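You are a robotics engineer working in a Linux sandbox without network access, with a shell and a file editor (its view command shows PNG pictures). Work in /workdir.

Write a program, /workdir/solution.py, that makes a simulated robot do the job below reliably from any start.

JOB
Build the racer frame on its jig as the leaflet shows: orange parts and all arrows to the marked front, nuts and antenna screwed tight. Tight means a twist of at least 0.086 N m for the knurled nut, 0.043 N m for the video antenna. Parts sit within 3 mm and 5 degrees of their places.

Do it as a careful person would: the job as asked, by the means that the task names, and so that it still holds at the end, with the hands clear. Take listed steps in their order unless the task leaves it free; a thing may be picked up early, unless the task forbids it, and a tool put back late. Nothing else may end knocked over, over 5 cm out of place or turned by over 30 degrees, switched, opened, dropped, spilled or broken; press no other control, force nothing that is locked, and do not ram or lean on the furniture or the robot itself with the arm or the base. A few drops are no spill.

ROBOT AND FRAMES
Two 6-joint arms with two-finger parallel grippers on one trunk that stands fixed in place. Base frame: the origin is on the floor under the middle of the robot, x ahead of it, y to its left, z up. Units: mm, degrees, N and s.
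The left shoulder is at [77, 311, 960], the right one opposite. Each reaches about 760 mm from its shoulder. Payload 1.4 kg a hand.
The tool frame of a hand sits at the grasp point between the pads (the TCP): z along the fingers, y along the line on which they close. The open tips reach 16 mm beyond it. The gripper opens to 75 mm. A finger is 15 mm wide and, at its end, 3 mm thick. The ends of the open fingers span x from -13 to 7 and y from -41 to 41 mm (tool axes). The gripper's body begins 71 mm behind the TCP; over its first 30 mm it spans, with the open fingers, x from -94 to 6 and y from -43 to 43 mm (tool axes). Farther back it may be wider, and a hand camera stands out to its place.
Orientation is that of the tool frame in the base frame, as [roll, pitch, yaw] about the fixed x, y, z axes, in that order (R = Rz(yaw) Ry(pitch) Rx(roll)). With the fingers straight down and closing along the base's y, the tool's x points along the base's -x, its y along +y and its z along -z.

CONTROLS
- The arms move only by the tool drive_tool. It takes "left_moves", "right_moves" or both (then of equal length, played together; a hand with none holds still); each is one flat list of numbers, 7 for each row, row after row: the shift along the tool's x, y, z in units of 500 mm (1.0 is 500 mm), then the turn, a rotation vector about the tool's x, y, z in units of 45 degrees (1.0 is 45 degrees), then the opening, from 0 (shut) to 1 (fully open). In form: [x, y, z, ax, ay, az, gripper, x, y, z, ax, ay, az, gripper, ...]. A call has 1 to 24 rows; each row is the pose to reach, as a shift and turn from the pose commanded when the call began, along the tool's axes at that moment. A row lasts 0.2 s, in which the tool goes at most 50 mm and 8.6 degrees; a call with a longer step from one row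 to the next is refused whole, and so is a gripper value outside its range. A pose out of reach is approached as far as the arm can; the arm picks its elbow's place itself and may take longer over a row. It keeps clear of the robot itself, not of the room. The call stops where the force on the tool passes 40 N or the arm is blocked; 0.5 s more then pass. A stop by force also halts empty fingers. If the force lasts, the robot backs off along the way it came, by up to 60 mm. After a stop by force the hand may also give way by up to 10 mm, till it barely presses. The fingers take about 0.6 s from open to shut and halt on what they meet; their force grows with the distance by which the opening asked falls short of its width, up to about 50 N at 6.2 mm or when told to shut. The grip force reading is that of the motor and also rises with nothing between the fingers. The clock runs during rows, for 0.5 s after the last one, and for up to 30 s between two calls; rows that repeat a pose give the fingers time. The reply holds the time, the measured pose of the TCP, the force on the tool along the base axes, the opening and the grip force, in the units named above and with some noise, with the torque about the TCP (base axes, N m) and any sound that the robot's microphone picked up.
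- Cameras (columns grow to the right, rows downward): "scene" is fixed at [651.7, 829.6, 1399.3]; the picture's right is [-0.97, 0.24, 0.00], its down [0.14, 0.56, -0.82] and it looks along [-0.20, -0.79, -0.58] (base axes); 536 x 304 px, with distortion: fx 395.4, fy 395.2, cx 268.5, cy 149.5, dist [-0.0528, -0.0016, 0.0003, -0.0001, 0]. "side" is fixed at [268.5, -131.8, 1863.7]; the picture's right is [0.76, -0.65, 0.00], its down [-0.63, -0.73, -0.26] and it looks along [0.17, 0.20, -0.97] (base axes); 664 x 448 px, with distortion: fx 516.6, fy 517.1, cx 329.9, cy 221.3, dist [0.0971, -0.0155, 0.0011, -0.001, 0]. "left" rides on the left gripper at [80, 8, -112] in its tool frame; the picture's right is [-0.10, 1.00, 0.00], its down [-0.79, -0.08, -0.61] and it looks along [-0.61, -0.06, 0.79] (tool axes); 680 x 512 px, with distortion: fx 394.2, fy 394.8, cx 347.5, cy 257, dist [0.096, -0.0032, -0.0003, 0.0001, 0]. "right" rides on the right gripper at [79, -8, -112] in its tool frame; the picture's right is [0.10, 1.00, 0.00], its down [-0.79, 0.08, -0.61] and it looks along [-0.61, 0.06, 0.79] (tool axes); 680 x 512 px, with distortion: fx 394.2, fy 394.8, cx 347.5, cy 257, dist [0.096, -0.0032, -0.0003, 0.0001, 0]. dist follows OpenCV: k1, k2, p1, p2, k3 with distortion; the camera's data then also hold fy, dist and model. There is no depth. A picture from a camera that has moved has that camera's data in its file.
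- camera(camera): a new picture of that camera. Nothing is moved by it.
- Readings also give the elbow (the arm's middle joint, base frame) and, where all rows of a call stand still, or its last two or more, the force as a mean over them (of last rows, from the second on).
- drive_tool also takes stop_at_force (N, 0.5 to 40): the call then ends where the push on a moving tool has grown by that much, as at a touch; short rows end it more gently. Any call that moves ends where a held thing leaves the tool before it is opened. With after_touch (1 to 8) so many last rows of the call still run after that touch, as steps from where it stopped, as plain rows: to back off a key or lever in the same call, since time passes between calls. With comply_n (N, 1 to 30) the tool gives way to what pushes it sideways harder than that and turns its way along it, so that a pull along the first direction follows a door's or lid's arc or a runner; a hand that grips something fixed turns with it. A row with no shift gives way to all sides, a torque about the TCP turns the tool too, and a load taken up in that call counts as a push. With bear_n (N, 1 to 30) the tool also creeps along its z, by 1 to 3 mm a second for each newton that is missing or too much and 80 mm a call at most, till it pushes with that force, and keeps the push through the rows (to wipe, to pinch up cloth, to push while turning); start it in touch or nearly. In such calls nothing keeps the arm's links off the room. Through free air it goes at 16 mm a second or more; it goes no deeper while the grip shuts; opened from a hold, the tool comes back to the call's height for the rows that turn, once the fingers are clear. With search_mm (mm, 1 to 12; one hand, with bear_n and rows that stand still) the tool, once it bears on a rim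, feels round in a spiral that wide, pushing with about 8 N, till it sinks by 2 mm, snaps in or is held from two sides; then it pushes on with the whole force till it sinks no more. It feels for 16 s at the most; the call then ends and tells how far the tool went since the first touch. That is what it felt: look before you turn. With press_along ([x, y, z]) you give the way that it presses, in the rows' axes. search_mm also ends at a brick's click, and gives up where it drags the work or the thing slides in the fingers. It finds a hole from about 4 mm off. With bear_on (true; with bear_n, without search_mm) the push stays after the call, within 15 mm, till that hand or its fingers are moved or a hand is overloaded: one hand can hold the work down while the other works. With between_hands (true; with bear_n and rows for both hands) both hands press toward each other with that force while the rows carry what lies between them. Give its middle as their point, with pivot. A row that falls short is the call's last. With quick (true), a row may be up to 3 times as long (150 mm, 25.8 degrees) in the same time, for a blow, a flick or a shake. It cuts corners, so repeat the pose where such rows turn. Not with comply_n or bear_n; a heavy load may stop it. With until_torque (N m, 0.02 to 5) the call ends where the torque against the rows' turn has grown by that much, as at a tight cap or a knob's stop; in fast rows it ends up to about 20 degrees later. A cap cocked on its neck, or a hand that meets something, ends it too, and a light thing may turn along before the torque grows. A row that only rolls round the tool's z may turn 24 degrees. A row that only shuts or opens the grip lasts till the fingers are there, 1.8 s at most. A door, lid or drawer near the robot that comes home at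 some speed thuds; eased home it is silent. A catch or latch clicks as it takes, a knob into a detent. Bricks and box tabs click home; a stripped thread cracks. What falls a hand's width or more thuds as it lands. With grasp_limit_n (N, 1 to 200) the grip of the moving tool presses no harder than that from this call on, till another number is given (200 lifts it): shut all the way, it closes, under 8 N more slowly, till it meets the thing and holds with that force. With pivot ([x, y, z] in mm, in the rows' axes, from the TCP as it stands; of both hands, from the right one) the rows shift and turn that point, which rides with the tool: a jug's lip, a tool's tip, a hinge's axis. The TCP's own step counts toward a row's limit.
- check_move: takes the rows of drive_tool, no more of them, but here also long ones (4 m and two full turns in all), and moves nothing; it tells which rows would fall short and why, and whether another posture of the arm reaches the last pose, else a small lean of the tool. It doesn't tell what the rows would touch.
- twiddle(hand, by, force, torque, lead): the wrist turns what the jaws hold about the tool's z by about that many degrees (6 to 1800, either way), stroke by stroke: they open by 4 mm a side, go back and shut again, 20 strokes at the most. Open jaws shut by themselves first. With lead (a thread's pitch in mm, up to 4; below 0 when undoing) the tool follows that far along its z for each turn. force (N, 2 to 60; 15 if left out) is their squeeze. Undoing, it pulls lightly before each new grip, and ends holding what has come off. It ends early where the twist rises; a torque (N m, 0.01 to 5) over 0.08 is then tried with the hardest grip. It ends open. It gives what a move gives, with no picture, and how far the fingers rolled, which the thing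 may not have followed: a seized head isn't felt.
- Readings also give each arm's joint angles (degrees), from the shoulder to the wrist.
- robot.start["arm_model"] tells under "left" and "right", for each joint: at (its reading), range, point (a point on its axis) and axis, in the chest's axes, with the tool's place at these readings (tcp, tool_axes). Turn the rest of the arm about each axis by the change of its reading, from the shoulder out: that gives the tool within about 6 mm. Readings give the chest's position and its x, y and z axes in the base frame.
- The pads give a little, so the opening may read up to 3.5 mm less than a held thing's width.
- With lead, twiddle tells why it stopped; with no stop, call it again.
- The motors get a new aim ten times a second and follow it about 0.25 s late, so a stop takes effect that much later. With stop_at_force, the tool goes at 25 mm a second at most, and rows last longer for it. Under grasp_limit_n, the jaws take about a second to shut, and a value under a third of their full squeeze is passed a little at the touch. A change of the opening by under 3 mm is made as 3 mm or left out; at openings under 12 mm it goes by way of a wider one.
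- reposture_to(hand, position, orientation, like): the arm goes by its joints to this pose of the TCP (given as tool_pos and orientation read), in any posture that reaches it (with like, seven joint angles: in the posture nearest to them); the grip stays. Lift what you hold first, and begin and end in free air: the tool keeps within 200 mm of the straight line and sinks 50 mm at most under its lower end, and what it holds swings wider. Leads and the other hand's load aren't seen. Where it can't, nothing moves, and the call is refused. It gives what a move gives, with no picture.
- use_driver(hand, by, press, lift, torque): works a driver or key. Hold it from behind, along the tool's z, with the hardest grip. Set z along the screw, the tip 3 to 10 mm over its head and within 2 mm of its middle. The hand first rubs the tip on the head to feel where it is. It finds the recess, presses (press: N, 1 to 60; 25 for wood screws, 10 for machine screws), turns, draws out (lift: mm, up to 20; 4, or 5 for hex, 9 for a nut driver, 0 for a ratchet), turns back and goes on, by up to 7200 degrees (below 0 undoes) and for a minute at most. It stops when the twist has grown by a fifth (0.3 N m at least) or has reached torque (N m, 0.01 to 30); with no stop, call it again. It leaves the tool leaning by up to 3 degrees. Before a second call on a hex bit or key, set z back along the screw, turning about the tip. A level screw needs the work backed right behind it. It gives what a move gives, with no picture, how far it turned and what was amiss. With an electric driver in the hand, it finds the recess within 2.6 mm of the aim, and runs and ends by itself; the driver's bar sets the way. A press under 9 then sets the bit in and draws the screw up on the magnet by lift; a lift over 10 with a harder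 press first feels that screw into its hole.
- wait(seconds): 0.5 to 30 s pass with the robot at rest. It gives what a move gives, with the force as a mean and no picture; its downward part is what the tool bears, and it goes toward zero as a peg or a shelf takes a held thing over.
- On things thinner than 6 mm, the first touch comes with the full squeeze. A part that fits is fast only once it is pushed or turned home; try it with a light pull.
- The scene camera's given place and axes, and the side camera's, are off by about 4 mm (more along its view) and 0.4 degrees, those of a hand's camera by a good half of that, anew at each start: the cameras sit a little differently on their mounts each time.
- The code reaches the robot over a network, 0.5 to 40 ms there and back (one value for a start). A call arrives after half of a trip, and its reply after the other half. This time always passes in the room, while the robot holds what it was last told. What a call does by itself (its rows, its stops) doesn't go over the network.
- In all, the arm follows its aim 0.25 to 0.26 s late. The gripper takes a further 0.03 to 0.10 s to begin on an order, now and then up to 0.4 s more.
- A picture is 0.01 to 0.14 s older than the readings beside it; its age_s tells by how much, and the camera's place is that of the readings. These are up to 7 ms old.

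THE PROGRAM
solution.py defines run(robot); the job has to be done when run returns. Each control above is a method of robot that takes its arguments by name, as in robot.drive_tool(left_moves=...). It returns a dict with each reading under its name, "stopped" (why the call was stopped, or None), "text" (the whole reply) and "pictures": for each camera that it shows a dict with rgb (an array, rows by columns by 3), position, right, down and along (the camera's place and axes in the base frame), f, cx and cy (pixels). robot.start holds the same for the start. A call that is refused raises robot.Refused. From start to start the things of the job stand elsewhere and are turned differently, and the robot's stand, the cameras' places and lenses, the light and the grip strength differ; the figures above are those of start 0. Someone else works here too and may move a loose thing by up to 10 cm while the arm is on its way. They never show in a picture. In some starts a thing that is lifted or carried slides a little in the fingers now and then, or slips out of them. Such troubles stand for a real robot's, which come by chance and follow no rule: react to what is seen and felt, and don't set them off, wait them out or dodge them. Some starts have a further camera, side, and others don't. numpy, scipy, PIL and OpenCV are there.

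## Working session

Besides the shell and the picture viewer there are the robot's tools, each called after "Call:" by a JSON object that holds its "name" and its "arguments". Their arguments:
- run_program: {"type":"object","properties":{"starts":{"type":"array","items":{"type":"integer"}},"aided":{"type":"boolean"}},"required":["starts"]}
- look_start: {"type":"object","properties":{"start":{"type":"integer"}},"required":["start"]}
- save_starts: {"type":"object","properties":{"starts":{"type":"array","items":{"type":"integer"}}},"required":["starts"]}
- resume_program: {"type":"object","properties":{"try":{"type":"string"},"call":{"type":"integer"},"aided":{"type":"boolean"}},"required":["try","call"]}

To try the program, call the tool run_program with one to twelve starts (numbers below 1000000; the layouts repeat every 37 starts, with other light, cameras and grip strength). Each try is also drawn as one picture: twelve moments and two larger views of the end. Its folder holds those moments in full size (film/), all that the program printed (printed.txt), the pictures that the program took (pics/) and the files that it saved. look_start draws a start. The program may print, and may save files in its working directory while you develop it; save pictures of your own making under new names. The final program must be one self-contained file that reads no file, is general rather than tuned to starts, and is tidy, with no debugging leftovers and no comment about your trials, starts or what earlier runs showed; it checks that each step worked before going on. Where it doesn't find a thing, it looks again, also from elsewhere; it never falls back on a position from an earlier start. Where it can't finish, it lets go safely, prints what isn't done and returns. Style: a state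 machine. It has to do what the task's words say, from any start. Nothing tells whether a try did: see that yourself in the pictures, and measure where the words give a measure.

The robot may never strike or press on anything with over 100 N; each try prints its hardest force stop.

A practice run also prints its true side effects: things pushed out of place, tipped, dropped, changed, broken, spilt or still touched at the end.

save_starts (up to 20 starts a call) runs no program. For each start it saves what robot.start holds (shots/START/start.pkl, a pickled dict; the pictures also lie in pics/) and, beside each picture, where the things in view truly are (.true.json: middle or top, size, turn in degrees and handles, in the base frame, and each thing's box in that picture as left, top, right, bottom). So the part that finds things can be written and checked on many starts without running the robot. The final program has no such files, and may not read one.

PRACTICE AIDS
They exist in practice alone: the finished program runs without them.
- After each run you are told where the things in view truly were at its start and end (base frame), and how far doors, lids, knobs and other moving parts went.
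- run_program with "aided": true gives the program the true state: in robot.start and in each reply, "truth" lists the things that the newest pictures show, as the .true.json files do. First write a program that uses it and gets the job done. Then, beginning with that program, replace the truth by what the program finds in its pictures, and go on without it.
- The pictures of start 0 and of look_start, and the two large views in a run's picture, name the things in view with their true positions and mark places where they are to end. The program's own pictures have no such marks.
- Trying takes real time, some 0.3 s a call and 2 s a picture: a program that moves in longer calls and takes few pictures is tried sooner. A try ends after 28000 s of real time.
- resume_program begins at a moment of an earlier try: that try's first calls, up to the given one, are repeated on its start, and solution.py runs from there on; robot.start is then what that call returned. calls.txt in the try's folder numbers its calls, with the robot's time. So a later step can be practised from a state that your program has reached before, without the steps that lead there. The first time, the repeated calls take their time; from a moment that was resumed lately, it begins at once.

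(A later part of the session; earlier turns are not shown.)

Call:
{"name": "run_program", "arguments": {"starts": [37,38,40,42,43,47,53,54,58,66,68,71], "aided": true}}

```text
start 37: the program ran to its end; ended at 1206 s after 972 calls; force stops 0; side effects: fr base tipped; fr base was pushed out of place; fr nut2 is still touched; picture: runs/026_start37/film.png
truly, at the start (base frame, mm): orange motor arm middle [462.0, 262.0, 769.0], turned -90.0 degrees; orange motor arm middle [590.0, 262.0, 769.0], turned -90.0 degrees; blue motor arm middle [526.0, 262.0, 769.0], turned -90.0 degrees; blue motor arm middle [654.0, 262.0, 769.0], turned -90.0 degrees; arm clamp middle [643.0, -138.0, 750.0], turned -90.0 degrees; speed controller middle [553.0, -138.0, 752.0], turned 0.0 degrees; flight controller middle [553.0, -214.0, 752.0], turned -90.0 degrees; camera cage middle [466.0, -124.0, 756.0], turned -54.0 degrees; tail mount middle [501.0, -339.0, 751.0], turned -81.0 degrees; top plate middle [643.0, -242.0, 751.0], turned -90.0 degrees; knurled nut middle [443.0, 106.0, 746.0], turned -90.0 degrees; knurled nut middle [443.0, 52.0, 746.0], turned -90.0 degrees; knurled nut middle [443.0, -2.0, 746.0], turned -90.0 degrees; knurled nut middle [443.0, -56.0, 746.0], turned -90.0 degrees; video antenna middle [553.0, -275.0, 768.0], turned -90.0 degrees
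truly, at the end (base frame, mm): orange motor arm middle [265.0, -396.0, 900.0], turned 86.0 degrees; orange motor arm middle [298.0, -474.0, 846.0], turned -11.0 degrees; blue motor arm middle [260.0, -540.0, 912.0], turned -91.0 degrees; blue motor arm middle [225.0, -463.0, 970.0], turned 174.0 degrees; arm clamp middle [250.0, -468.0, 900.0], turned 113.0 degrees; speed controller middle [254.0, -468.0, 902.0], turned 114.0 degrees; flight controller middle [261.0, -468.0, 907.0], turned 114.0 degrees; camera cage middle [276.0, -437.0, 874.0], turned 114.0 degrees; tail mount middle [243.0, -498.0, 938.0], turned 114.0 degrees; top plate middle [273.0, -468.0, 914.0], turned 114.0 degrees; knurled nut middle [443.0, 106.0, 746.0], turned -90.0 degrees; knurled nut middle [275.0, -507.0, 920.0], turned -151.0 degrees; knurled nut middle [259.0, -464.0, 952.0], turned 39.0 degrees; knurled nut middle [443.0, -56.0, 746.0], turned -90.0 degrees; video antenna middle [553.0, -275.0, 768.0], turned -90.0 degrees; bottom plate middle [262.0, -468.0, 908.0], turned 114.0 degrees
Not done: knurled nut, knurled nut, knurled nut, video antenna
steps left 4

start 38: the program ran to its end; ended at 997 s after 823 calls; force stops 0; side effects: fr base was pushed out of place; fr nut0 is still touched; fr arm1 does not stay where it was left; picture: runs/026_start38/film.png
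truly, at the start (base frame, mm): orange motor arm middle [362.0, 162.0, 769.0], turned -90.0 degrees; orange motor arm middle [490.0, 162.0, 769.0], turned -90.0 degrees; blue motor arm middle [426.0, 162.0, 769.0], turned -90.0 degrees; blue motor arm middle [554.0, 162.0, 769.0], turned -90.0 degrees; arm clamp middle [543.0, -238.0, 750.0], turned -90.0 degrees; speed controller middle [453.0, -238.0, 752.0], turned 0.0 degrees; flight controller middle [453.0, -314.0, 752.0], turned -90.0 degrees; camera cage middle [498.0, -439.0, 745.0], turned 173.0 degrees; tail mount middle [347.0, -399.0, 760.0], turned 30.0 degrees; top plate middle [543.0, -342.0, 751.0], turned -90.0 degrees; knurled nut middle [343.0, 6.0, 746.0], turned -90.0 degrees; knurled nut middle [332.0, -33.0, 746.0], turned -58.0 degrees; knurled nut middle [325.0, -121.0, 746.0], turned 19.0 degrees; knurled nut middle [343.0, -156.0, 746.0], turned -90.0 degrees; video antenna middle [453.0, -375.0, 768.0], turned -90.0 degrees; bottom plate middle [488.0, -75.0, 781.0], turned -90.0 degrees
truly, at the end (base frame, mm): orange motor arm middle [366.0, -521.0, 918.0], turned -28.0 degrees; orange motor arm middle [273.0, -554.0, 949.0], turned -116.0 degrees; blue motor arm middle [241.0, -457.0, 960.0], turned 155.0 degrees; blue motor arm middle [337.0, -423.0, 928.0], turned 63.0 degrees; arm clamp middle [301.0, -488.0, 929.0], turned 20.0 degrees; speed controller middle [302.0, -488.0, 934.0], turned 20.0 degrees; flight controller middle [305.0, -488.0, 941.0], turned 19.0 degrees; camera cage middle [318.0, -533.0, 934.0], turned 19.0 degrees; tail mount middle [290.0, -444.0, 945.0], turned 19.0 degrees; top plate middle [309.0, -488.0, 955.0], turned 19.0 degrees; knurled nut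 middle [276.0, -471.0, 969.0], turned 36.0 degrees; knurled nut middle [332.0, -33.0, 746.0], turned -59.0 degrees; knurled nut middle [325.0, -121.0, 746.0], turned 19.0 degrees; knurled nut middle [343.0, -156.0, 746.0], turned -90.0 degrees; video antenna middle [453.0, -375.0, 768.0], turned -90.0 degrees; bottom plate middle [304.0, -488.0, 941.0], turned 20.0 degrees
Not done: knurled nut, knurled nut, knurled nut, knurled nut, video antenna
steps left 5

start 40: the program ran to its end; ended at 1581 s after 1210 calls; force stops 0; side effects: fr base tipped; fr base was pushed out of place; fr nut3 is still touched; picture: runs/026_start40/film.png
truly, at the start (base frame, mm): orange motor arm middle [412.0, 262.0, 769.0], turned -90.0 degrees; orange motor arm middle [540.0, 262.0, 769.0], turned -90.0 degrees; blue motor arm middle [476.0, 262.0, 769.0], turned -90.0 degrees; blue motor arm middle [604.0, 262.0, 769.0], turned -90.0 degrees; arm clamp middle [593.0, -138.0, 750.0], turned -90.0 degrees; speed controller middle [503.0, -138.0, 752.0], turned 0.0 degrees; flight controller middle [503.0, -214.0, 752.0], turned -90.0 degrees; camera cage middle [400.0, -165.0, 756.0], turned 95.0 degrees; tail mount middle [319.0, -281.0, 753.0], turned 65.0 degrees; top plate middle [593.0, -242.0, 751.0], turned -90.0 degrees; knurled nut middle [393.0, 106.0, 746.0], turned -90.0 degrees; knurled nut middle [412.0, 47.0, 746.0], turned -50.0 degrees; knurled nut middle [393.0, -2.0, 746.0], turned -90.0 degrees; knurled nut middle [405.0, -38.0, 746.0], turned -17.0 degrees; video antenna middle [504.0, -77.0, 749.0], turned 80.0 degrees; bottom plate middle [538.0, 25.0, 781.0], turned -90.0 degrees
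truly, at the end (base frame, mm): orange motor arm middle [269.0, 534.0, 907.0], turned 86.0 degrees; orange motor arm middle [315.0, 456.0, 860.0], turned -7.0 degrees; blue motor arm middle [263.0, 389.0, 915.0], turned -91.0 degrees; blue motor arm middle [215.0, 465.0, 966.0], turned 177.0 degrees; arm clamp middle [255.0, 461.0, 903.0], turned 121.0 degrees; speed controller middle [259.0, 461.0, 906.0], turned 121.0 degrees; flight controller middle [265.0, 461.0, 911.0], turned 121.0 degrees; camera cage middle [286.0, 493.0, 884.0], turned 122.0 degrees; tail mount middle [241.0, 431.0, 937.0], turned 121.0 degrees; top plate middle [274.0, 461.0, 921.0], turned 121.0 degrees; knurled nut middle [393.0, 106.0, 746.0], turned -90.0 degrees; knurled nut middle [277.0, 422.0, 926.0], turned -106.0 degrees; knurled nut middle [622.0, 58.0, 746.0], turned 40.0 degrees; knurled nut middle [254.0, 463.0, 956.0], turned -107.0 degrees; video antenna middle [503.0, -77.0, 749.0], turned 155.0 degrees; bottom plate middle [265.0, 461.0, 913.0], turned 121.0 degrees
Not done: knurled nut, knurled nut, knurled nut, video antenna
steps left 4

start 42: the program ran to its end; ended at 1096 s after 868 calls; force stops 0; side effects: fr base tipped; fr base was pushed out of place; fr lid is still touched; fr nut1 is still touched; picture: runs/026_start42/film.png
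truly, at the start (base frame, mm): orange motor arm middle [412.0, 162.0, 769.0], turned -90.0 degrees; orange motor arm middle [540.0, 162.0, 769.0], turned -90.0 degrees; blue motor arm middle [476.0, 162.0, 769.0], turned -90.0 degrees; blue motor arm middle [604.0, 162.0, 769.0], turned -90.0 degrees; arm clamp middle [593.0, -238.0, 750.0], turned -90.0 degrees; speed controller middle [503.0, -238.0, 752.0], turned 0.0 degrees; flight controller middle [503.0, -314.0, 752.0], turned -90.0 degrees; camera cage middle [333.0, -227.0, 745.0], turned 78.0 degrees; tail mount middle [329.0, -399.0, 749.0], turned -32.0 degrees; top plate middle [593.0, -342.0, 751.0], turned -90.0 degrees; knurled nut middle [374.0, 0.0, 746.0], turned -122.0 degrees; knurled nut middle [387.0, -55.0, 746.0], turned 118.0 degrees; knurled nut middle [377.0, -122.0, 746.0], turned 168.0 degrees; knurled nut middle [393.0, -156.0, 746.0], turned -90.0 degrees; video antenna middle [503.0, -375.0, 768.0], turned -90.0 degrees; bottom plate middle [538.0, -75.0, 781.0], turned -90.0 degrees
truly, at the end (base frame, mm): orange motor arm middle [312.0, -442.0, 860.0], turned 8.0 degrees; orange motor arm middle [271.0, -523.0, 907.0], turned -84.0 degrees; blue motor arm middle [216.0, -457.0, 969.0], turned -173.0 degrees; blue motor arm middle [259.0, -377.0, 920.0], turned 94.0 degrees; arm clamp middle [254.0, -450.0, 907.0], turned 62.0 degrees; speed controller middle [258.0, -450.0, 910.0], turned 62.0 degrees; flight controller middle [264.0, -450.0, 915.0], turned 62.0 degrees; camera cage middle [287.0, -479.0, 885.0], turned 62.0 degrees; tail mount middle [240.0, -421.0, 943.0], turned 62.0 degrees; top plate middle [275.0, -450.0, 924.0], turned 62.0 degrees; knurled nut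 middle [374.0, 0.0, 746.0], turned -123.0 degrees; knurled nut middle [252.0, -455.0, 957.0], turned 104.0 degrees; knurled nut middle [377.0, -122.0, 746.0], turned 168.0 degrees; knurled nut middle [393.0, -156.0, 746.0], turned -90.0 degrees; video antenna middle [503.0, -375.0, 768.0], turned -90.0 degrees; bottom plate middle [264.0, -450.0, 916.0], turned 63.0 degrees
Not done: knurled nut, knurled nut, knurled nut, knurled nut, video antenna
steps left 5

start 43: the program ran to its end; ended at 1359 s after 1057 calls; force stops 0; side effects: fr base tipped; fr base was pushed out of place; fr nut1 is still touched; picture: runs/026_start43/film.png
truly, at the start (base frame, mm): orange motor arm middle [412.0, 112.0, 769.0], turned -90.0 degrees; orange motor arm middle [540.0, 112.0, 769.0], turned -90.0 degrees; blue motor arm middle [476.0, 112.0, 769.0], turned -90.0 degrees; blue motor arm middle [604.0, 112.0, 769.0], turned -90.0 degrees; arm clamp middle [593.0, -288.0, 750.0], turned -90.0 degrees; speed controller middle [503.0, -288.0, 752.0], turned 0.0 degrees; flight controller middle [503.0, -364.0, 752.0], turned -90.0 degrees; camera cage middle [434.0, -482.0, 747.0], turned 85.0 degrees; tail mount middle [325.0, -310.0, 753.0], turned 96.0 degrees; top plate middle [593.0, -392.0, 751.0], turned -90.0 degrees; knurled nut middle [393.0, -44.0, 746.0], turned -90.0 degrees; knurled nut middle [393.0, -98.0, 746.0], turned -90.0 degrees; knurled nut middle [403.0, -145.0, 746.0], turned -96.0 degrees; knurled nut middle [384.0, -212.0, 746.0], turned 158.0 degrees; video antenna middle [510.0, -420.0, 749.0], turned -156.0 degrees; power plug middle [590.0, 416.0, 736.0], turned -90.0 degrees
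truly, at the end (base frame, mm): orange motor arm middle [279.0, -399.0, 907.0], turned 89.0 degrees; orange motor arm middle [334.0, -472.0, 867.0], turned -2.0 degrees; blue motor arm middle [282.0, -542.0, 920.0], turned -88.0 degrees; blue motor arm middle [224.0, -469.0, 962.0], turned 180.0 degrees; arm clamp middle [271.0, -472.0, 904.0], turned 127.0 degrees; speed controller middle [274.0, -471.0, 907.0], turned -53.0 degrees; flight controller middle [279.0, -470.0, 913.0], turned 127.0 degrees; camera cage middle [302.0, -438.0, 886.0], turned 127.0 degrees; tail mount middle [256.0, -502.0, 938.0], turned 127.0 degrees; top plate middle [288.0, -469.0, 924.0], turned 127.0 degrees; knurled nut middle [393.0, -44.0, 746.0], turned -90.0 degrees; knurled nut middle [261.0, -468.0, 954.0], turned -105.0 degrees; knurled nut middle [292.0, -508.0, 931.0], turned 128.0 degrees; knurled nut middle [384.0, -212.0, 746.0], turned 158.0 degrees; video antenna middle [507.0, -421.0, 749.0], turned -163.0 degrees; bottom plate middle [280.0, -470.0, 915.0], turned 127.0 degrees
Not done: knurled nut, knurled nut, knurled nut, video antenna
steps left 4

start 47: the program ran to its end; ended at 2201 s after 1594 calls; force stops 0; side effects: none; picture: runs/026_start47/film.png
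truly, at the start (base frame, mm): orange motor arm middle [462.0, 112.0, 769.0], turned -90.0 degrees; orange motor arm middle [590.0, 112.0, 769.0], turned -90.0 degrees; blue motor arm middle [526.0, 112.0, 769.0], turned -90.0 degrees; blue motor arm middle [654.0, 112.0, 769.0], turned -90.0 degrees; arm clamp middle [643.0, -288.0, 750.0], turned -90.0 degrees; speed controller middle [553.0, -288.0, 752.0], turned 0.0 degrees; flight controller middle [553.0, -364.0, 752.0], turned -90.0 degrees; camera cage middle [420.0, -279.0, 756.0], turned 10.0 degrees; tail mount middle [457.0, -454.0, 760.0], turned 109.0 degrees; top plate middle [643.0, -392.0, 751.0], turned -90.0 degrees; knurled nut middle [443.0, -44.0, 746.0], turned -90.0 degrees; knurled nut middle [443.0, -98.0, 746.0], turned -90.0 degrees; knurled nut middle [450.0, -129.0, 746.0], turned -10.0 degrees; knurled nut middle [438.0, -196.0, 746.0], turned 29.0 degrees; video antenna middle [557.0, -410.0, 749.0], turned -139.0 degrees; frame building board middle [558.0, -125.0, 745.0], turned -90.0 degrees
truly, at the end (base frame, mm): orange motor arm middle [537.0, -176.0, 781.0], turned -134.0 degrees; orange motor arm middle [537.0, -74.0, 781.0], turned 135.0 degrees; blue motor arm middle [640.0, -75.0, 781.0], turned 43.0 degrees; blue motor arm middle [639.0, -176.0, 781.0], turned -45.0 degrees; arm clamp middle [588.0, -125.0, 767.0], turned -90.0 degrees; speed controller middle [588.0, -125.0, 772.0], turned -91.0 degrees; flight controller middle [588.0, -125.0, 780.0], turned -90.0 degrees; camera cage middle [540.0, -125.0, 777.0], turned -90.0 degrees; tail mount middle [634.0, -125.0, 781.0], turned -90.0 degrees; top plate middle [587.0, -125.0, 794.0], turned -90.0 degrees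; knurled nut middle [560.0, -97.0, 799.0], turned -128.0 degrees; knurled nut middle [616.0, -153.0, 799.0], turned -134.0 degrees; knurled nut middle [616.0, -97.0, 799.0], turned -17.0 degrees; knurled nut middle [560.0, -153.0, 799.0], turned 71.0 degrees; video antenna middle [648.0, -125.0, 822.0], turned 179.0 degrees; power plug middle [640.0, 416.0, 736.0], turned -90.0 degrees
steps left 0

start 53: the program ran to its end; ended at 1502 s after 982 calls; force stops 0; side effects: fr base was pushed out of place; fr nut0 is still touched; picture: runs/026_start53/film.png
truly, at the start (base frame, mm): orange motor arm middle [312.0, 212.0, 769.0], turned -90.0 degrees; orange motor arm middle [440.0, 212.0, 769.0], turned -90.0 degrees; blue motor arm middle [376.0, 212.0, 769.0], turned -90.0 degrees; blue motor arm middle [504.0, 212.0, 769.0], turned -90.0 degrees; arm clamp middle [493.0, -188.0, 750.0], turned -90.0 degrees; speed controller middle [403.0, -188.0, 752.0], turned 0.0 degrees; flight controller middle [403.0, -264.0, 752.0], turned -90.0 degrees; camera cage middle [278.0, -184.0, 756.0], turned 94.0 degrees; tail mount middle [258.0, -332.0, 760.0], turned -164.0 degrees; top plate middle [493.0, -292.0, 751.0], turned -90.0 degrees; knurled nut middle [293.0, 56.0, 746.0], turned -90.0 degrees; knurled nut middle [293.0, 2.0, 746.0], turned -90.0 degrees; knurled nut middle [283.0, -44.0, 746.0], turned 85.0 degrees; knurled nut middle [293.0, -106.0, 746.0], turned -90.0 degrees; video antenna middle [399.0, -311.0, 749.0], turned 173.0 degrees; bottom plate middle [438.0, -25.0, 781.0], turned -90.0 degrees
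truly, at the end (base frame, mm): orange motor arm middle [192.0, 417.0, 932.0], turned -164.0 degrees; orange motor arm middle [244.0, 506.0, 932.0], turned 104.0 degrees; blue motor arm middle [331.0, 454.0, 930.0], turned 15.0 degrees; blue motor arm middle [279.0, 366.0, 930.0], turned -76.0 degrees; arm clamp middle [261.0, 436.0, 917.0], turned -121.0 degrees; speed controller middle [261.0, 436.0, 922.0], turned -121.0 degrees; flight controller middle [261.0, 435.0, 930.0], turned -121.0 degrees; camera cage middle [221.0, 460.0, 928.0], turned -121.0 degrees; tail mount middle [301.0, 412.0, 930.0], turned -121.0 degrees; top plate middle [261.0, 436.0, 944.0], turned -121.0 degrees; knurled nut middle [252.0, 474.0, 950.0], turned 23.0 degrees; knurled nut middle [300.0, 445.0, 949.0], turned -67.0 degrees; knurled nut middle [283.0, -44.0, 746.0], turned 85.0 degrees; knurled nut middle [271.0, 397.0, 949.0], turned 174.0 degrees; video antenna middle [399.0, -312.0, 749.0], turned -112.0 degrees; bottom plate middle [261.0, 435.0, 932.0], turned -121.0 degrees
Not done: knurled nut, knurled nut, video antenna
steps left 3

start 54: the program ran to its end; ended at 673 s after 611 calls; force stops 0; side effects: none; picture: runs/026_start54/film.png
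truly, at the start (base frame, mm): orange motor arm middle [362.0, 112.0, 769.0], turned -90.0 degrees; orange motor arm middle [490.0, 112.0, 769.0], turned -90.0 degrees; blue motor arm middle [426.0, 112.0, 769.0], turned -90.0 degrees; blue motor arm middle [554.0, 112.0, 769.0], turned -90.0 degrees; arm clamp middle [543.0, -288.0, 750.0], turned -90.0 degrees; speed controller middle [453.0, -288.0, 752.0], turned 0.0 degrees; flight controller middle [453.0, -364.0, 752.0], turned -90.0 degrees; camera cage middle [458.0, -203.0, 756.0], turned -180.0 degrees; tail mount middle [287.0, -297.0, 751.0], turned 19.0 degrees; top plate middle [543.0, -392.0, 751.0], turned -90.0 degrees; knurled nut middle [353.0, -37.0, 746.0], turned 116.0 degrees; knurled nut middle [343.0, -98.0, 746.0], turned -90.0 degrees; knurled nut middle [343.0, -152.0, 746.0], turned -90.0 degrees; knurled nut middle [343.0, -206.0, 746.0], turned -90.0 degrees; video antenna middle [435.0, -439.0, 748.0], turned 176.0 degrees; bottom plate middle [488.0, -125.0, 781.0], turned -90.0 degrees
truly, at the end (base frame, mm): orange motor arm middle [436.0, -176.0, 781.0], turned -135.0 degrees; orange motor arm middle [436.0, -74.0, 781.0], turned 135.0 degrees; blue motor arm middle [539.0, -74.0, 781.0], turned 45.0 degrees; blue motor arm middle [538.0, -177.0, 781.0], turned -47.0 degrees; arm clamp middle [487.0, -125.0, 767.0], turned -90.0 degrees; speed controller middle [487.0, -125.0, 772.0], turned -90.0 degrees; flight controller middle [488.0, -124.0, 780.0], turned -90.0 degrees; camera cage middle [440.0, -125.0, 777.0], turned -90.0 degrees; tail mount middle [534.0, -124.0, 781.0], turned -90.0 degrees; top plate middle [543.0, -392.0, 751.0], turned -90.0 degrees; knurled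 nut middle [353.0, -37.0, 746.0], turned 116.0 degrees; knurled nut middle [343.0, -98.0, 746.0], turned -90.0 degrees; knurled nut middle [343.0, -152.0, 746.0], turned -90.0 degrees; knurled nut middle [343.0, -206.0, 746.0], turned -90.0 degrees; video antenna middle [435.0, -438.0, 748.0], turned 176.0 degrees
Not done: top plate, knurled nut, knurled nut, knurled nut, knurled nut, video antenna
steps left 6

start 58: the program ran to its end; ended at 1641 s after 1765 calls; force stops 0; side effects: none; picture: runs/026_start58/film.png
truly, at the start (base frame, mm): orange motor arm middle [312.0, 262.0, 769.0], turned -90.0 degrees; orange motor arm middle [440.0, 262.0, 769.0], turned -90.0 degrees; blue motor arm middle [376.0, 262.0, 769.0], turned -90.0 degrees; blue motor arm middle [504.0, 262.0, 769.0], turned -90.0 degrees; arm clamp middle [493.0, -138.0, 750.0], turned -90.0 degrees; speed controller middle [403.0, -138.0, 752.0], turned 0.0 degrees; flight controller middle [403.0, -214.0, 752.0], turned -90.0 degrees; camera cage middle [271.0, -149.0, 756.0], turned 9.0 degrees; tail mount middle [262.0, -308.0, 760.0], turned -83.0 degrees; top plate middle [493.0, -242.0, 751.0], turned -90.0 degrees; knurled nut middle [291.0, 114.0, 746.0], turned 94.0 degrees; knurled nut middle [293.0, 52.0, 746.0], turned -90.0 degrees; knurled nut middle [309.0, 21.0, 746.0], turned -117.0 degrees; knurled nut middle [304.0, -45.0, 746.0], turned 51.0 degrees; video antenna middle [420.0, -258.0, 749.0], turned 152.0 degrees; bottom plate middle [438.0, 25.0, 781.0], turned -90.0 degrees
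truly, at the end (base frame, mm): orange motor arm middle [386.0, -26.0, 781.0], turned -136.0 degrees; orange motor arm middle [388.0, 78.0, 781.0], turned 132.0 degrees; blue motor arm middle [488.0, 77.0, 781.0], turned 47.0 degrees; blue motor arm middle [489.0, -26.0, 781.0], turned -44.0 degrees; arm clamp middle [437.0, 25.0, 767.0], turned -91.0 degrees; speed controller middle [437.0, 25.0, 772.0], turned -91.0 degrees; flight controller middle [437.0, 25.0, 780.0], turned -90.0 degrees; camera cage middle [390.0, 25.0, 777.0], turned -90.0 degrees; tail mount middle [484.0, 25.0, 781.0], turned -90.0 degrees; top plate middle [438.0, 26.0, 794.0], turned -90.0 degrees; knurled nut middle [291.0, 114.0, 746.0], turned 94.0 degrees; knurled nut middle [293.0, 52.0, 746.0], turned -90.0 degrees; knurled nut middle [466.0, 53.0, 799.0], turned 3.0 degrees; knurled nut middle [442.0, 158.0, 748.0], turned -163.0 degrees; video antenna middle [421.0, -254.0, 748.0], turned 67.0 degrees; power plug middle [490.0, 566.0, 736.0], turned -90.0 degrees
Not done: knurled nut, knurled nut, knurled nut, video antenna
steps left 4

start 66: the program ran to its end; ended at 761 s after 641 calls; force stops 0; side effects: none; picture: runs/026_start66/film.png
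truly, at the start (base frame, mm): orange motor arm middle [362.0, 212.0, 769.0], turned -90.0 degrees; orange motor arm middle [490.0, 212.0, 769.0], turned -90.0 degrees; blue motor arm middle [426.0, 212.0, 769.0], turned -90.0 degrees; blue motor arm middle [554.0, 212.0, 769.0], turned -90.0 degrees; arm clamp middle [543.0, -188.0, 750.0], turned -90.0 degrees; speed controller middle [453.0, -188.0, 752.0], turned 0.0 degrees; flight controller middle [453.0, -264.0, 752.0], turned -90.0 degrees; camera cage middle [340.0, -204.0, 756.0], turned 168.0 degrees; tail mount middle [327.0, -336.0, 760.0], turned -91.0 degrees; top plate middle [543.0, -292.0, 751.0], turned -90.0 degrees; knurled nut middle [343.0, 56.0, 746.0], turned -90.0 degrees; knurled nut middle [342.0, -16.0, 746.0], turned 111.0 degrees; knurled nut middle [356.0, -52.0, 746.0], turned -90.0 degrees; knurled nut middle [357.0, -115.0, 746.0], turned 41.0 degrees; video antenna middle [448.0, -344.0, 749.0], turned -165.0 degrees; bottom plate middle [488.0, -25.0, 781.0], turned -90.0 degrees
truly, at the end (base frame, mm): orange motor arm middle [437.0, -76.0, 781.0], turned -135.0 degrees; orange motor arm middle [437.0, 26.0, 781.0], turned 135.0 degrees; blue motor arm middle [539.0, 26.0, 781.0], turned 45.0 degrees; blue motor arm middle [539.0, -76.0, 781.0], turned -45.0 degrees; arm clamp middle [488.0, -25.0, 767.0], turned -90.0 degrees; speed controller middle [488.0, -25.0, 772.0], turned -90.0 degrees; flight controller middle [488.0, -25.0, 780.0], turned -90.0 degrees; camera cage middle [440.0, -24.0, 777.0], turned -91.0 degrees; tail mount middle [534.0, -25.0, 781.0], turned -90.0 degrees; top plate middle [543.0, -292.0, 751.0], turned -90.0 degrees; knurled nut middle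 [343.0, 56.0, 746.0], turned -90.0 degrees; knurled nut middle [342.0, -16.0, 746.0], turned 111.0 degrees; knurled nut middle [356.0, -52.0, 746.0], turned -89.0 degrees; knurled nut middle [357.0, -115.0, 746.0], turned 41.0 degrees; video antenna middle [448.0, -343.0, 749.0], turned 120.0 degrees; power plug middle [540.0, 516.0, 736.0], turned -90.0 degrees
Not done: top plate, knurled nut, knurled nut, knurled nut, knurled nut, video antenna
steps left 6

start 68: the program ran to its end; ended at 1671 s after 1206 calls; force stops 0; side effects: none; picture: runs/026_start68/film.png
truly, at the start (base frame, mm): orange motor arm middle [412.0, 312.0, 769.0], turned -90.0 degrees; orange motor arm middle [540.0, 312.0, 769.0], turned -90.0 degrees; blue motor arm middle [476.0, 312.0, 769.0], turned -90.0 degrees; blue motor arm middle [604.0, 312.0, 769.0], turned -90.0 degrees; arm clamp middle [593.0, -88.0, 750.0], turned -90.0 degrees; speed controller middle [503.0, -88.0, 752.0], turned 0.0 degrees; flight controller middle [503.0, -164.0, 752.0], turned -90.0 degrees; camera cage middle [554.0, 172.0, 756.0], turned 158.0 degrees; tail mount middle [317.0, -159.0, 754.0], turned 88.0 degrees; top plate middle [593.0, -192.0, 751.0], turned -90.0 degrees; knurled nut middle [393.0, 156.0, 746.0], turned -90.0 degrees; knurled nut middle [400.0, 83.0, 746.0], turned 70.0 degrees; knurled nut middle [393.0, 48.0, 746.0], turned -90.0 degrees; knurled nut middle [393.0, -6.0, 746.0], turned -90.0 degrees; video antenna middle [507.0, -209.0, 749.0], turned -145.0 degrees; bottom plate middle [538.0, 75.0, 781.0], turned -90.0 degrees
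truly, at the end (base frame, mm): orange motor arm middle [487.0, 23.0, 781.0], turned -133.0 degrees; orange motor arm middle [486.0, 126.0, 781.0], turned 136.0 degrees; blue motor arm middle [588.0, 127.0, 781.0], turned 47.0 degrees; blue motor arm middle [590.0, 24.0, 781.0], turned -44.0 degrees; arm clamp middle [537.0, 75.0, 767.0], turned -90.0 degrees; speed controller middle [537.0, 76.0, 772.0], turned -90.0 degrees; flight controller middle [538.0, 76.0, 780.0], turned -90.0 degrees; camera cage middle [490.0, 75.0, 777.0], turned -90.0 degrees; tail mount middle [584.0, 75.0, 781.0], turned -90.0 degrees; top plate middle [537.0, 75.0, 794.0], turned -90.0 degrees; knurled nut middle [510.0, 104.0, 799.0], turned -44.0 degrees; knurled nut middle [566.0, 104.0, 799.0], turned -38.0 degrees; knurled nut middle [566.0, 48.0, 799.0], turned -31.0 degrees; knurled nut middle [393.0, -6.0, 746.0], turned -90.0 degrees; video antenna middle [504.0, -206.0, 749.0], turned 133.0 degrees; power plug middle [590.0, 616.0, 736.0], turned -90.0 degrees
Not done: knurled nut, knurled nut, video antenna
steps left 3

start 71: the program ran to its end; ended at 1762 s after 1076 calls; force stops 0; side effects: none; picture: runs/026_start71/film.png
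truly, at the start (base frame, mm): orange motor arm middle [312.0, 162.0, 769.0], turned -90.0 degrees; orange motor arm middle [440.0, 162.0, 769.0], turned -90.0 degrees; blue motor arm middle [376.0, 162.0, 769.0], turned -90.0 degrees; blue motor arm middle [504.0, 162.0, 769.0], turned -90.0 degrees; arm clamp middle [493.0, -238.0, 750.0], turned -90.0 degrees; speed controller middle [403.0, -238.0, 752.0], turned 0.0 degrees; flight controller middle [403.0, -314.0, 752.0], turned -90.0 degrees; camera cage middle [311.0, -237.0, 756.0], turned 136.0 degrees; tail mount middle [231.0, -362.0, 751.0], turned -2.0 degrees; top plate middle [493.0, -342.0, 751.0], turned -90.0 degrees; knurled nut middle [302.0, 2.0, 746.0], turned 125.0 degrees; knurled nut middle [293.0, -48.0, 746.0], turned -90.0 degrees; knurled nut middle [293.0, -102.0, 746.0], turned -90.0 degrees; knurled nut middle [308.0, -173.0, 746.0], turned -91.0 degrees; video antenna middle [421.0, -393.0, 749.0], turned -119.0 degrees; bottom plate middle [438.0, -75.0, 781.0], turned -90.0 degrees
truly, at the end (base frame, mm): orange motor arm middle [387.0, -126.0, 781.0], turned -135.0 degrees; orange motor arm middle [388.0, -23.0, 781.0], turned 133.0 degrees; blue motor arm middle [489.0, -24.0, 781.0], turned 45.0 degrees; blue motor arm middle [489.0, -127.0, 781.0], turned -46.0 degrees; arm clamp middle [437.0, -75.0, 767.0], turned -90.0 degrees; speed controller middle [437.0, -75.0, 772.0], turned -90.0 degrees; flight controller middle [438.0, -75.0, 780.0], turned -90.0 degrees; camera cage middle [390.0, -74.0, 777.0], turned -91.0 degrees; tail mount middle [484.0, -76.0, 781.0], turned -91.0 degrees; top plate middle [437.0, -75.0, 794.0], turned -90.0 degrees; knurled nut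 middle [466.0, -47.0, 799.0], turned 19.0 degrees; knurled nut middle [410.0, -47.0, 799.0], turned -153.0 degrees; knurled nut middle [410.0, -103.0, 799.0], turned 169.0 degrees; knurled nut middle [466.0, -103.0, 799.0], turned 168.0 degrees; video antenna middle [499.0, -76.0, 821.0], turned -133.0 degrees; power plug middle [490.0, 466.0, 736.0], turned -90.0 degrees
steps left 0
```

```bash
cd /workdir; for s in 37 38 42 53; do echo == $s; grep -n "NOTE\|TROUBLE" runs/026_start$s/log.txt | cut -c1-170 | head -24; done
```

```text
== 37
1245:[643 682] NOTE sweep left y35t54 35 -85
1269:[659 708] TROUBLE the knurled nut does not turn
1280:[663 711] NOTE sweep left y35t54 35 -85
1307:[681 745] TROUBLE the knurled nut does not turn
1318:[685 748] NOTE sweep left y35t54 35 -85
1341:[700 782] TROUBLE the knurled nut does not turn
1352:[704 785] NOTE sweep left y35t54 35 -85
1382:[725 821] TROUBLE the knurled nut does not turn
1393:[729 823] NOTE sweep left y35t54 35 -85
1414:[743 845] TROUBLE the knurled nut does not turn
1425:[747 848] NOTE sweep left y35t54 35 -85
1441:[757 869] TROUBLE the knurled nut does not turn
1452:[761 872] NOTE sweep left y35t54 35 -85
1470:[772 893] TROUBLE the knurled nut does not turn
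1481:[776 895] NOTE sweep left y35t54 35 -85
1499:[787 915] TROUBLE the knurled nut does not turn
1510:[791 917] NOTE sweep left y35t54 35 -85
1527:[800 938] NOTE tighten False after 99.05 TRUE z799 y34 t0 arms -2 -1 2 2
1539:[806 950] NOTE tighten True after 54.20 TRUE z799 y-20 t0 arms -1 -1 2 2
1547:[809 954] NOTE tighten True after 0.46 TRUE z799 y-25 t0 arms -2 -1 2 2
1551:[811 956] NOTE screwed 2 -0.42
1619:[845 1001] NOTE sweep right y80t60 80 -25
1641:[861 1035] TROUBLE the knurled nut does not turn
1652:[866 1039] NOTE sweep right y80t60 80 -25
== 38
722:[368 378] TROUBLE the hand was stopped on its way
1332:[678 711] NOTE sweep right y115t12 115 -55
1350:[689 732] TROUBLE the knurled nut does not turn
1361:[693 735] NOTE sweep right y115t18 115 -55
1376:[703 754] TROUBLE the knurled nut does not turn
1387:[707 757] NOTE sweep right y115t18 115 -55
1415:[725 801] TROUBLE the knurled nut does not turn
1426:[729 804] NOTE sweep right y115t24 115 -55
1443:[740 829] TROUBLE the knurled nut does not turn
1454:[744 832] NOTE sweep right y115t18 115 -55
1467:[752 852] TROUBLE the knurled nut does not turn
1478:[756 855] NOTE sweep right y115t24 115 -55
1495:[767 883] TROUBLE the knurled nut does not turn
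1506:[771 886] NOTE sweep right y115t18 115 -55
1521:[781 908] TROUBLE the knurled nut does not turn
1532:[785 910] NOTE sweep right y115t18 115 -55
1548:[795 936] TROUBLE the knurled nut does not turn
1559:[799 939] NOTE sweep right y115t24 115 -55
1572:[807 959] TROUBLE the knurled nut does not turn
1583:[811 962] NOTE sweep right y115t18 115 -55
1601:[821 989] TROUBLE the knurled nut does not turn
== 42
1182:[627 682] NOTE sweep right y85t48 85 -35
1207:[643 708] TROUBLE the knurled nut does not turn
1218:[647 711] NOTE sweep right y85t48 85 -35
1246:[667 748] TROUBLE the knurled nut does not turn
1258:[671 751] NOTE sweep right y85t48 85 -35
1283:[688 785] TROUBLE the knurled nut does not turn
1294:[692 788] NOTE sweep right y85t48 85 -35
1314:[704 811] TROUBLE the knurled nut does not turn
1325:[708 814] NOTE sweep right y85t48 85 -35
1341:[717 828] TROUBLE the knurled nut does not turn
1352:[721 831] NOTE sweep right y85t48 85 -30
1386:[746 875] TROUBLE the knurled nut does not turn
1403:[755 894] NOTE sweep right y85t48 85 -30
1475:[804 992] TROUBLE the knurled nut does not turn
1486:[808 995] NOTE sweep right y85t48 85 -35
1502:[817 1010] TROUBLE the knurled nut does not turn
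1513:[821 1013] NOTE sweep right y85t48 85 -30
1551:[848 1062] TROUBLE the knurled nut does not turn
1563:[852 1064] NOTE sweep right y85t48 85 -30
1586:[866 1088] TROUBLE the knurled nut does not turn
== 53
1054:[540 605] NOTE sweep left y80t12 80 -150
1078:[553 643] TROUBLE the knurled nut does not turn
1089:[557 646] NOTE sweep left y80t12 80 -150
1102:[566 669] TROUBLE the knurled nut does not turn
1113:[570 672] NOTE sweep left y80t12 80 -150
1126:[579 699] TROUBLE the knurled nut does not turn
1137:[583 702] NOTE sweep left y80t12 80 -150
1155:[593 731] TROUBLE the knurled nut does not turn
1166:[597 734] NOTE sweep left y80t12 80 -150
1180:[607 758] TROUBLE the knurled nut does not turn
1191:[611 761] NOTE sweep left y80t12 80 -150
1210:[624 805] TROUBLE the knurled nut does not turn
1221:[628 808] NOTE sweep left y80t12 80 -150
1239:[637 825] NOTE tighten True after 44.80 TRUE z799 y-32 t0 arms 0 0 1 0
1247:[640 828] NOTE tighten True after 3.71 TRUE z799 y-36 t0 arms 0 0 1 0
1251:[642 830] NOTE screwed 2 -0.28
1334:[687 893] NOTE sweep right y145t6 145 -85
1365:[706 943] TROUBLE the knurled nut does not turn
1376:[710 946] NOTE sweep right y145t6 145 -85
1394:[722 975] TROUBLE the knurled nut does not turn
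1405:[726 978] NOTE sweep right y145t6 145 -85
1424:[740 1012] TROUBLE the knurled nut does not turn
1435:[744 1015] NOTE sweep right y145t6 145 -85
1463:[763 1065] NOTE tighten False after 99.67 TRUE z799 y-67 t0 arms 1 0 1 0
```

```bash
cd /workdir; sed -n 1245,1312p runs/026_start37/log.txt | cut -c1-260 | sed 's/  */ /g'
```

```text
[643 682] NOTE sweep left y35t54 35 -85
[643 682] route left to [27.14 37.09 89.53] spare 0.00 height 104.53 rows 8
[644 685] off [-0.73 0.91 -2.73] [ 0.46 0.14 -0.01] worst 1.16 trim [-1.73 1.26 -5.78 0.28 0.33 0.03] F [-0.1 0.2 -0.2]
[645 685] look left board 0.67 210 moved [ 0.32 1.48 -0.23 -0.18 0. 0. ] botto:0.75/0.1/277 orang:0.70/0.9/152 orang:0.70/0.0/99 blue :0.70/1.0/83 blue :0.70/0.9/218 arm c:0.84/0.1/171 top p:0.81/1.0/388 speed:0.53/0.3/308 fligh:0.61/0.4/454 camer:0.71/0
[645 685] film 261
[645 685] height 3.77 [ 0.19 0.08 3.77 0.29 -0.73 74.71] frame [ 0.39 0.56 0.25 0.14 -0.08 0.01] 0.79 TRUE z803 y-98 t0 arms 0 0 -1 0
[647 688] look left board 0.75 133 moved [ 0.7 -1.01 -1.16 0.2 0.03 0.01] botto:0.73/0.0/78 blue :0.73/0.8/116 blue :0.59/0.8/128 arm c:0.83/0.8/37 top p:0.74/1.0/497 speed:0.42/0.2/67 camer:0.65/0.5/51 tail :0.72/0.6/146 knurl:0.80/0.8/78
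[647 688] film 262
[647 688] height 3.76 [ 0.13 0.31 3.76 0.13 -0.36 74.78] frame [-0.24 -0.58 0.12 -0.05 -0.11 -0. ] 0.80 TRUE z803 y-98 t0 arms 0 0 -1 0
[648 690] off [ 1.59 -0.18 0.92] [-0.2 -0.05 0.2 ] worst 1.60 trim [-0.02 -1.05 -1.46 0.02 -0.12 0.11] F [-0.7 0.7 -1. ]
[649 691] off [-1.34 0.74 -5.64] [0.35 0.3 0.28] worst 1.53 trim [-1.16 -0.91 -2.14 0.14 -0.09 -0.01] F [ 1.2 -0.4 1.2]
[650 692] off [-0.25 0.83 -2.77] [ 0.27 0.41 -0.11] worst 0.87 trim [-0.31 -1.34 1.78 -0.06 -0.26 -0.17] F [ 0.7 -0.1 -0.4]
[651 693] off [ 0.07 -0.04 0.15] [-0.02 -0.15 -0.03] worst 0.08 trim [-0.21 -1.87 3.67 -0.22 -0.5 -0.11] F [ 1.2 -0.6 -0.4]
[652 695] off [10.75 -1.39 13.11] [-0.29 -3.36 0.11] worst 10.84 trim [-0.21 -1.87 3.67 -0.22 -0.5 -0.11] F [-2.8 -0.1 0.1]
[652 695] stroke open 13.90 3.10 T [-0.01 0. 0.07] F [-2.8 -0.1 0.1] 
[653 698] off [-0.29 0.45 3.67] [-0.17 -0.24 -0.36] worst 0.53 trim [-0.21 -1.87 3.67 -0.22 -0.5 -0.11] F [-4.1 3.3 0.5]
[654 699] off [ 2.3 -1.4 5.21] [-0.52 -0.48 0.07] worst 2.69 trim [-0.04 -2.12 1.82 -0.13 -0.38 0.07] F [-1.1 0.4 -0.2]
[655 700] off [ 0.53 -0.67 2.97] [-0.09 -0.08 0.08] worst 0.86 trim [-1.61 -1.19 -1.85 0.18 -0.09 0.03] F [0.3 0.1 0.2]
[656 701] off [-1.84 1.09 -4.2 ] [ 0.27 0.4 -0.01] worst 2.14 trim [-2.01 -0.7 -3.95 0.24 -0.03 -0.02] F [ 0.5 -0.4 0. ]
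[657 704] off [ 4.06 1.94 -1.02] [ 0.52 -1.38 0.69] worst 4.50 trim [-0.8 -1.4 -1.06 0.08 -0.26 -0.01] F [-4.1 0.7 -0.4]
[657 704] stroke open 14.20 10.90 T [ 0.02 -0.03 0.03] F [-4.1 0.7 -0.4] 
[658 706] off [ 0.26 0.09 -1.59] [ 0.06 -0.06 -0.06] worst 0.27 trim [-0.8 -1.4 -1.06 0.08 -0.26 -0.01] F [-4. 2.3 0.1]
[659 708] REPLY drive_tool stopped in row 5 (left hand): the held thing left the tool; the commanded pose is now the measured one
[659 708] stopped left stopped in row 5 (left hand): the held thing left the tool; the commanded pose is now the measured one [-9.78 -8.58 7.44 -1.08 -0.03 -0.78]
[659 708] TROUBLE the knurled nut does not turn
[659 708] STATE recover wall 1881 cpu 128
[662 711] look left board 0.75 71 moved [ 0.2 -0.26 -0.23 0.09 0.03 0.04] botto:0.87/0.0/69 blue :0.70/0.8/217 blue :0.69/0.9/318 arm c:0.74/0.6/12 top p:0.72/1.0/368 speed:0.42/0.0/13 fligh:0.48/1.0/30 tail :0.71/0.6/147 knurl:0.89/0.9/80
[662 711] film 263
[662 711] STATE choose wall 1887 cpu 128
[662 711] TRUTH bottom -0.2,-0.3,0.1,-0d; orange 1.3,-2.0,0.2,-0d; orange 2.8,1.9,0.2,1d; blue m -2.5,1.6,0.3,0d; blue m -2.2,-2.6,-0.3,-0d; arm cl -0.3,-0.5,0.1,0d; top pl -0.1,-0.3,0.0,-0d; speed 0.0,-0.5,-0.1,0d; flight 0.0,0.0,0.1,0d; camera -0.5,-0.3,-0.
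[662 711] STATE check wall 1887 cpu 128
[663 711] look left board 0.77 70 moved [ 0.03 -0. -0.04 0.01 -0. 0.01] botto:0.85/0.0/69 blue :0.66/0.8/218 blue :0.70/0.9/318 top p:0.72/1.0/365 fligh:0.46/1.0/29 tail :0.75/0.6/145 knurl:0.90/0.9/80
[663 711] film 264
[663 711] SEATED knurled nut [-0.07 -0.02 3.42 0.17 -0.4 -0.49] frame [-0.2 -0.34 0.17 -0.12 -0.01 -0.07] 0.90
[663 711] STATE screw wall 1888 cpu 129
[663 711] NOTE sweep left y35t54 35 -85
[663 711] route left to [27.03 36.71 88.87] spare 0.00 height 109.05 rows 18
[664 717] off [-2.2 -0.85 -2.45] [0.47 0.43 0.13] worst 2.36 trim [0. 0. 0. 0. 0. 0.] F [-0.5 -0.1 0.6]
[665 717] look left board 0.73 206 moved [-0.06 2.64 -0.65 -0.29 -0.03 -0.08] botto:0.74/0.5/276 orang:0.71/0.9/156 orang:0.65/0.0/98 blue :0.66/1.0/85 blue :0.68/0.9/216 arm c:0.79/0.1/167 top p:0.82/0.9/386 speed:0.51/0.4/299 fligh:0.69/0.4/445 camer:0.71/0
[665 717] film 265
[665 717] height 3.44 [ 0.2 -0.09 3.44 0.6 -0.39 71.48] frame [ 0.4 -0.01 0.11 0.06 0.09 -0.24] 0.85 TRUE z802 y13 t0 arms -1 0 0 -1
[667 720] look left board 0.72 132 moved [-0.07 -0.72 -0.79 0.07 -0.04 -0.04] botto:0.83/0.0/72 blue :0.70/0.8/122 blue :0.70/0.8/125 arm c:0.81/1.0/23 top p:0.69/1.0/463 speed:0.42/0.0/13 fligh:0.74/1.0/23 camer:0.57/0.6/31 tail :0.72/0.7/162 knurl:0.81/0.9/
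[667 720] film 266
[667 720] height 3.37 [ 0.17 -0.05 3.37 0.37 -0.26 72.04] frame [ 0.22 -0.7 0.1 -0.04 0.04 -0.11] 0.81 TRUE z802 y13 t0 arms -1 0 0 -1
[668 722] off [0.94 0.22 2.58] [-0.03 0.02 -0.05] worst 0.97 trim [ 0.92 -0.96 0.75 0.04 -0.29 0.04] F [-0.8 1.2 1. ]
[669 723] off [ 1.17 -0.57 1.26] [-0.11 -0.07 -0.02] worst 1.30 trim [ 0.24 -1.1 -1.08 0.06 -0.29 0.08] F [0. 0.8 0.7]
[670 724] off [-0.14 -0.08 -3.97] [ 0.06 0.09 -0.09] worst 0.16 trim [-0.59 -0.7 -2. 0.13 -0.25 0.09] F [ 3.6 -1.7 -1.6]
[671 725] off [-0.9 0.67 -4.82] [ 0.21 0.36 -0.09] worst 1.12 trim [-0.53 -0.63 0.75 0.1 -0.3 0.14] F [0.4 0.7 0.5]
[672 727] off [ 7.81 -1.52 7.76] [ 0.3 -2.69 0.65] worst 7.95 trim [ 0.03 -1.05 4.07 -0.03 -0.51 0.19] F [-2.2 -0.2 -0.5]
[672 727] stroke open 12.80 48.60 T [-0.08 -0.03 0.08] F [-2.2 -0.2 -0.5] 
[673 730] off [-0.4 -0.14 3.89] [ 0.02 -0.54 0.23] worst 0.43 trim [ 0.03 -1.05 4.07 -0.03 -0.51 0.19] F [-3.1 3.7 0. ]
[674 731] off [ 1.23 -0.92 5.49] [-0.24 -0.78 0.25] worst 1.54 trim [ 0.26 -0.95 2.15 -0.03 -0.23 0.08] F [-0.1 -0.1 -1.1]
[675 732] off [-0.02 0.11 1.4 ] [ 0.25 -0.02 -0.03] worst 0.11 trim [-0.53 -0.3 -1.67 0.12 0.24 -0.07] F [ 0. -0.5 -0.4]
[676 734] off [ 6.61 -1.31 8.82] [-0.47 -2.13 -0.02] worst 6.74 trim [-0.53 -0.3 -1.67 0.12 0.24 -0.07] F [-0.3 0.2 0. ]
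[676 734] stroke open 14.20 10.60 T [0.02 0. 0.02] F [-0.3 0.2 0. ] 
[677 737] off [ 1.12 0.94 -1.1 ] [-0.1 0.09 -0.05] worst 1.46 trim [-0.53 -0.3 -1.67 0.12 0.24 -0.07] F [-3.9 2.9 0.8]
[678 740] off [ 8.3 -3.62 10.63] [-0.56 -2.88 -0.16] worst 9.06 trim [-1.12 -0.77 -1.15 0.17 0.2 -0.04] F [ 1.6 -0.7 0.4]
[678 740] stroke open 13.90 2.80 T [-0.01 -0.01 0.03] F [ 1.6 -0.7 0.4] 
[679 742] off [-1.44 0.83 -2.38] [ 0.11 0.13 -0.11] worst 1.66 trim [-1.12 -0.77 -1.15 0.17 0.2 -0.04] F [-2.6 2.4 0.2]
[680 743] off [ 0.51 -0.87 0.6 ] [-0.15 -0.1 -0.2 ] worst 1.01 trim [-0.42 -1.16 0.01 0.12 0.13 0.01] F [-1.9 2.1 0.3]
[681 745] REPLY drive_tool stopped in row 3 (left hand): the held thing left the tool; the commanded pose is now the measured one
[681 745] stopped left stopped in row 3 (left hand): the held thing left the tool; the commanded pose is now the measured one [-6.54 -7.8 12.92 -1.58 -0.04 -1.15]
[681 745] TROUBLE the knurled nut does not turn
[681 745] STATE recover wall 1955 cpu 130
[684 748] look left board 0.78 102 moved [-0.03 0.69 0.11 -0.08 -0.01 0.04] botto:0.70/0.0/39 blue :0.75/1.0/76 blue :0.62/1.0/302 top p:0.76/1.0/246 tail :0.68/0.6/128 knurl:0.92/1.0/80
[684 748] film 267
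[684 748] STATE choose wall 1960 cpu 131
[684 748] TRUTH bottom 0.2,0.2,0.2,0d; orange 1.5,-1.7,0.1,0d; orange 3.3,2.3,0.6,1d; blue m -1.6,2.6,-0.1,1d; blue m -2.3,-1.6,-0.2,-1d; arm cl 0.1,-0.0,0.1,0d; top pl 0.5,0.2,0.2,0d; speed 0.5,-0.1,0.1,0d; flight 0.4,0.3,0.1,0d; camera -0.1,0.0,-0.0,0d; tai
```

```bash
cd /workdir; for s in 37 38 40 42 43 47 53 58 68 71; do grep -h "stopped" runs/026_start$s/log.txt | grep -v REPLY | sed 's/.*stopped \(left\|right\) //; s/\[.*//' | sed 's/[0-9.]\+/N/g'; done | sort | uniq -c | sort -rn | cut -c1-250
```

```text
     95 stopped in row N (right hand): the held thing left the tool; the commanded pose is now the measured one 
     54 stopped in row N (left hand): the held thing left the tool; the commanded pose is now the measured one 
     39 
     24 stopped in row N (right hand): the torque grew by the amount asked; the commanded pose is now the measured one 
     13 stopped in row N (left hand): the torque grew by the amount asked; the commanded pose is now the measured one 
      1 None 
```

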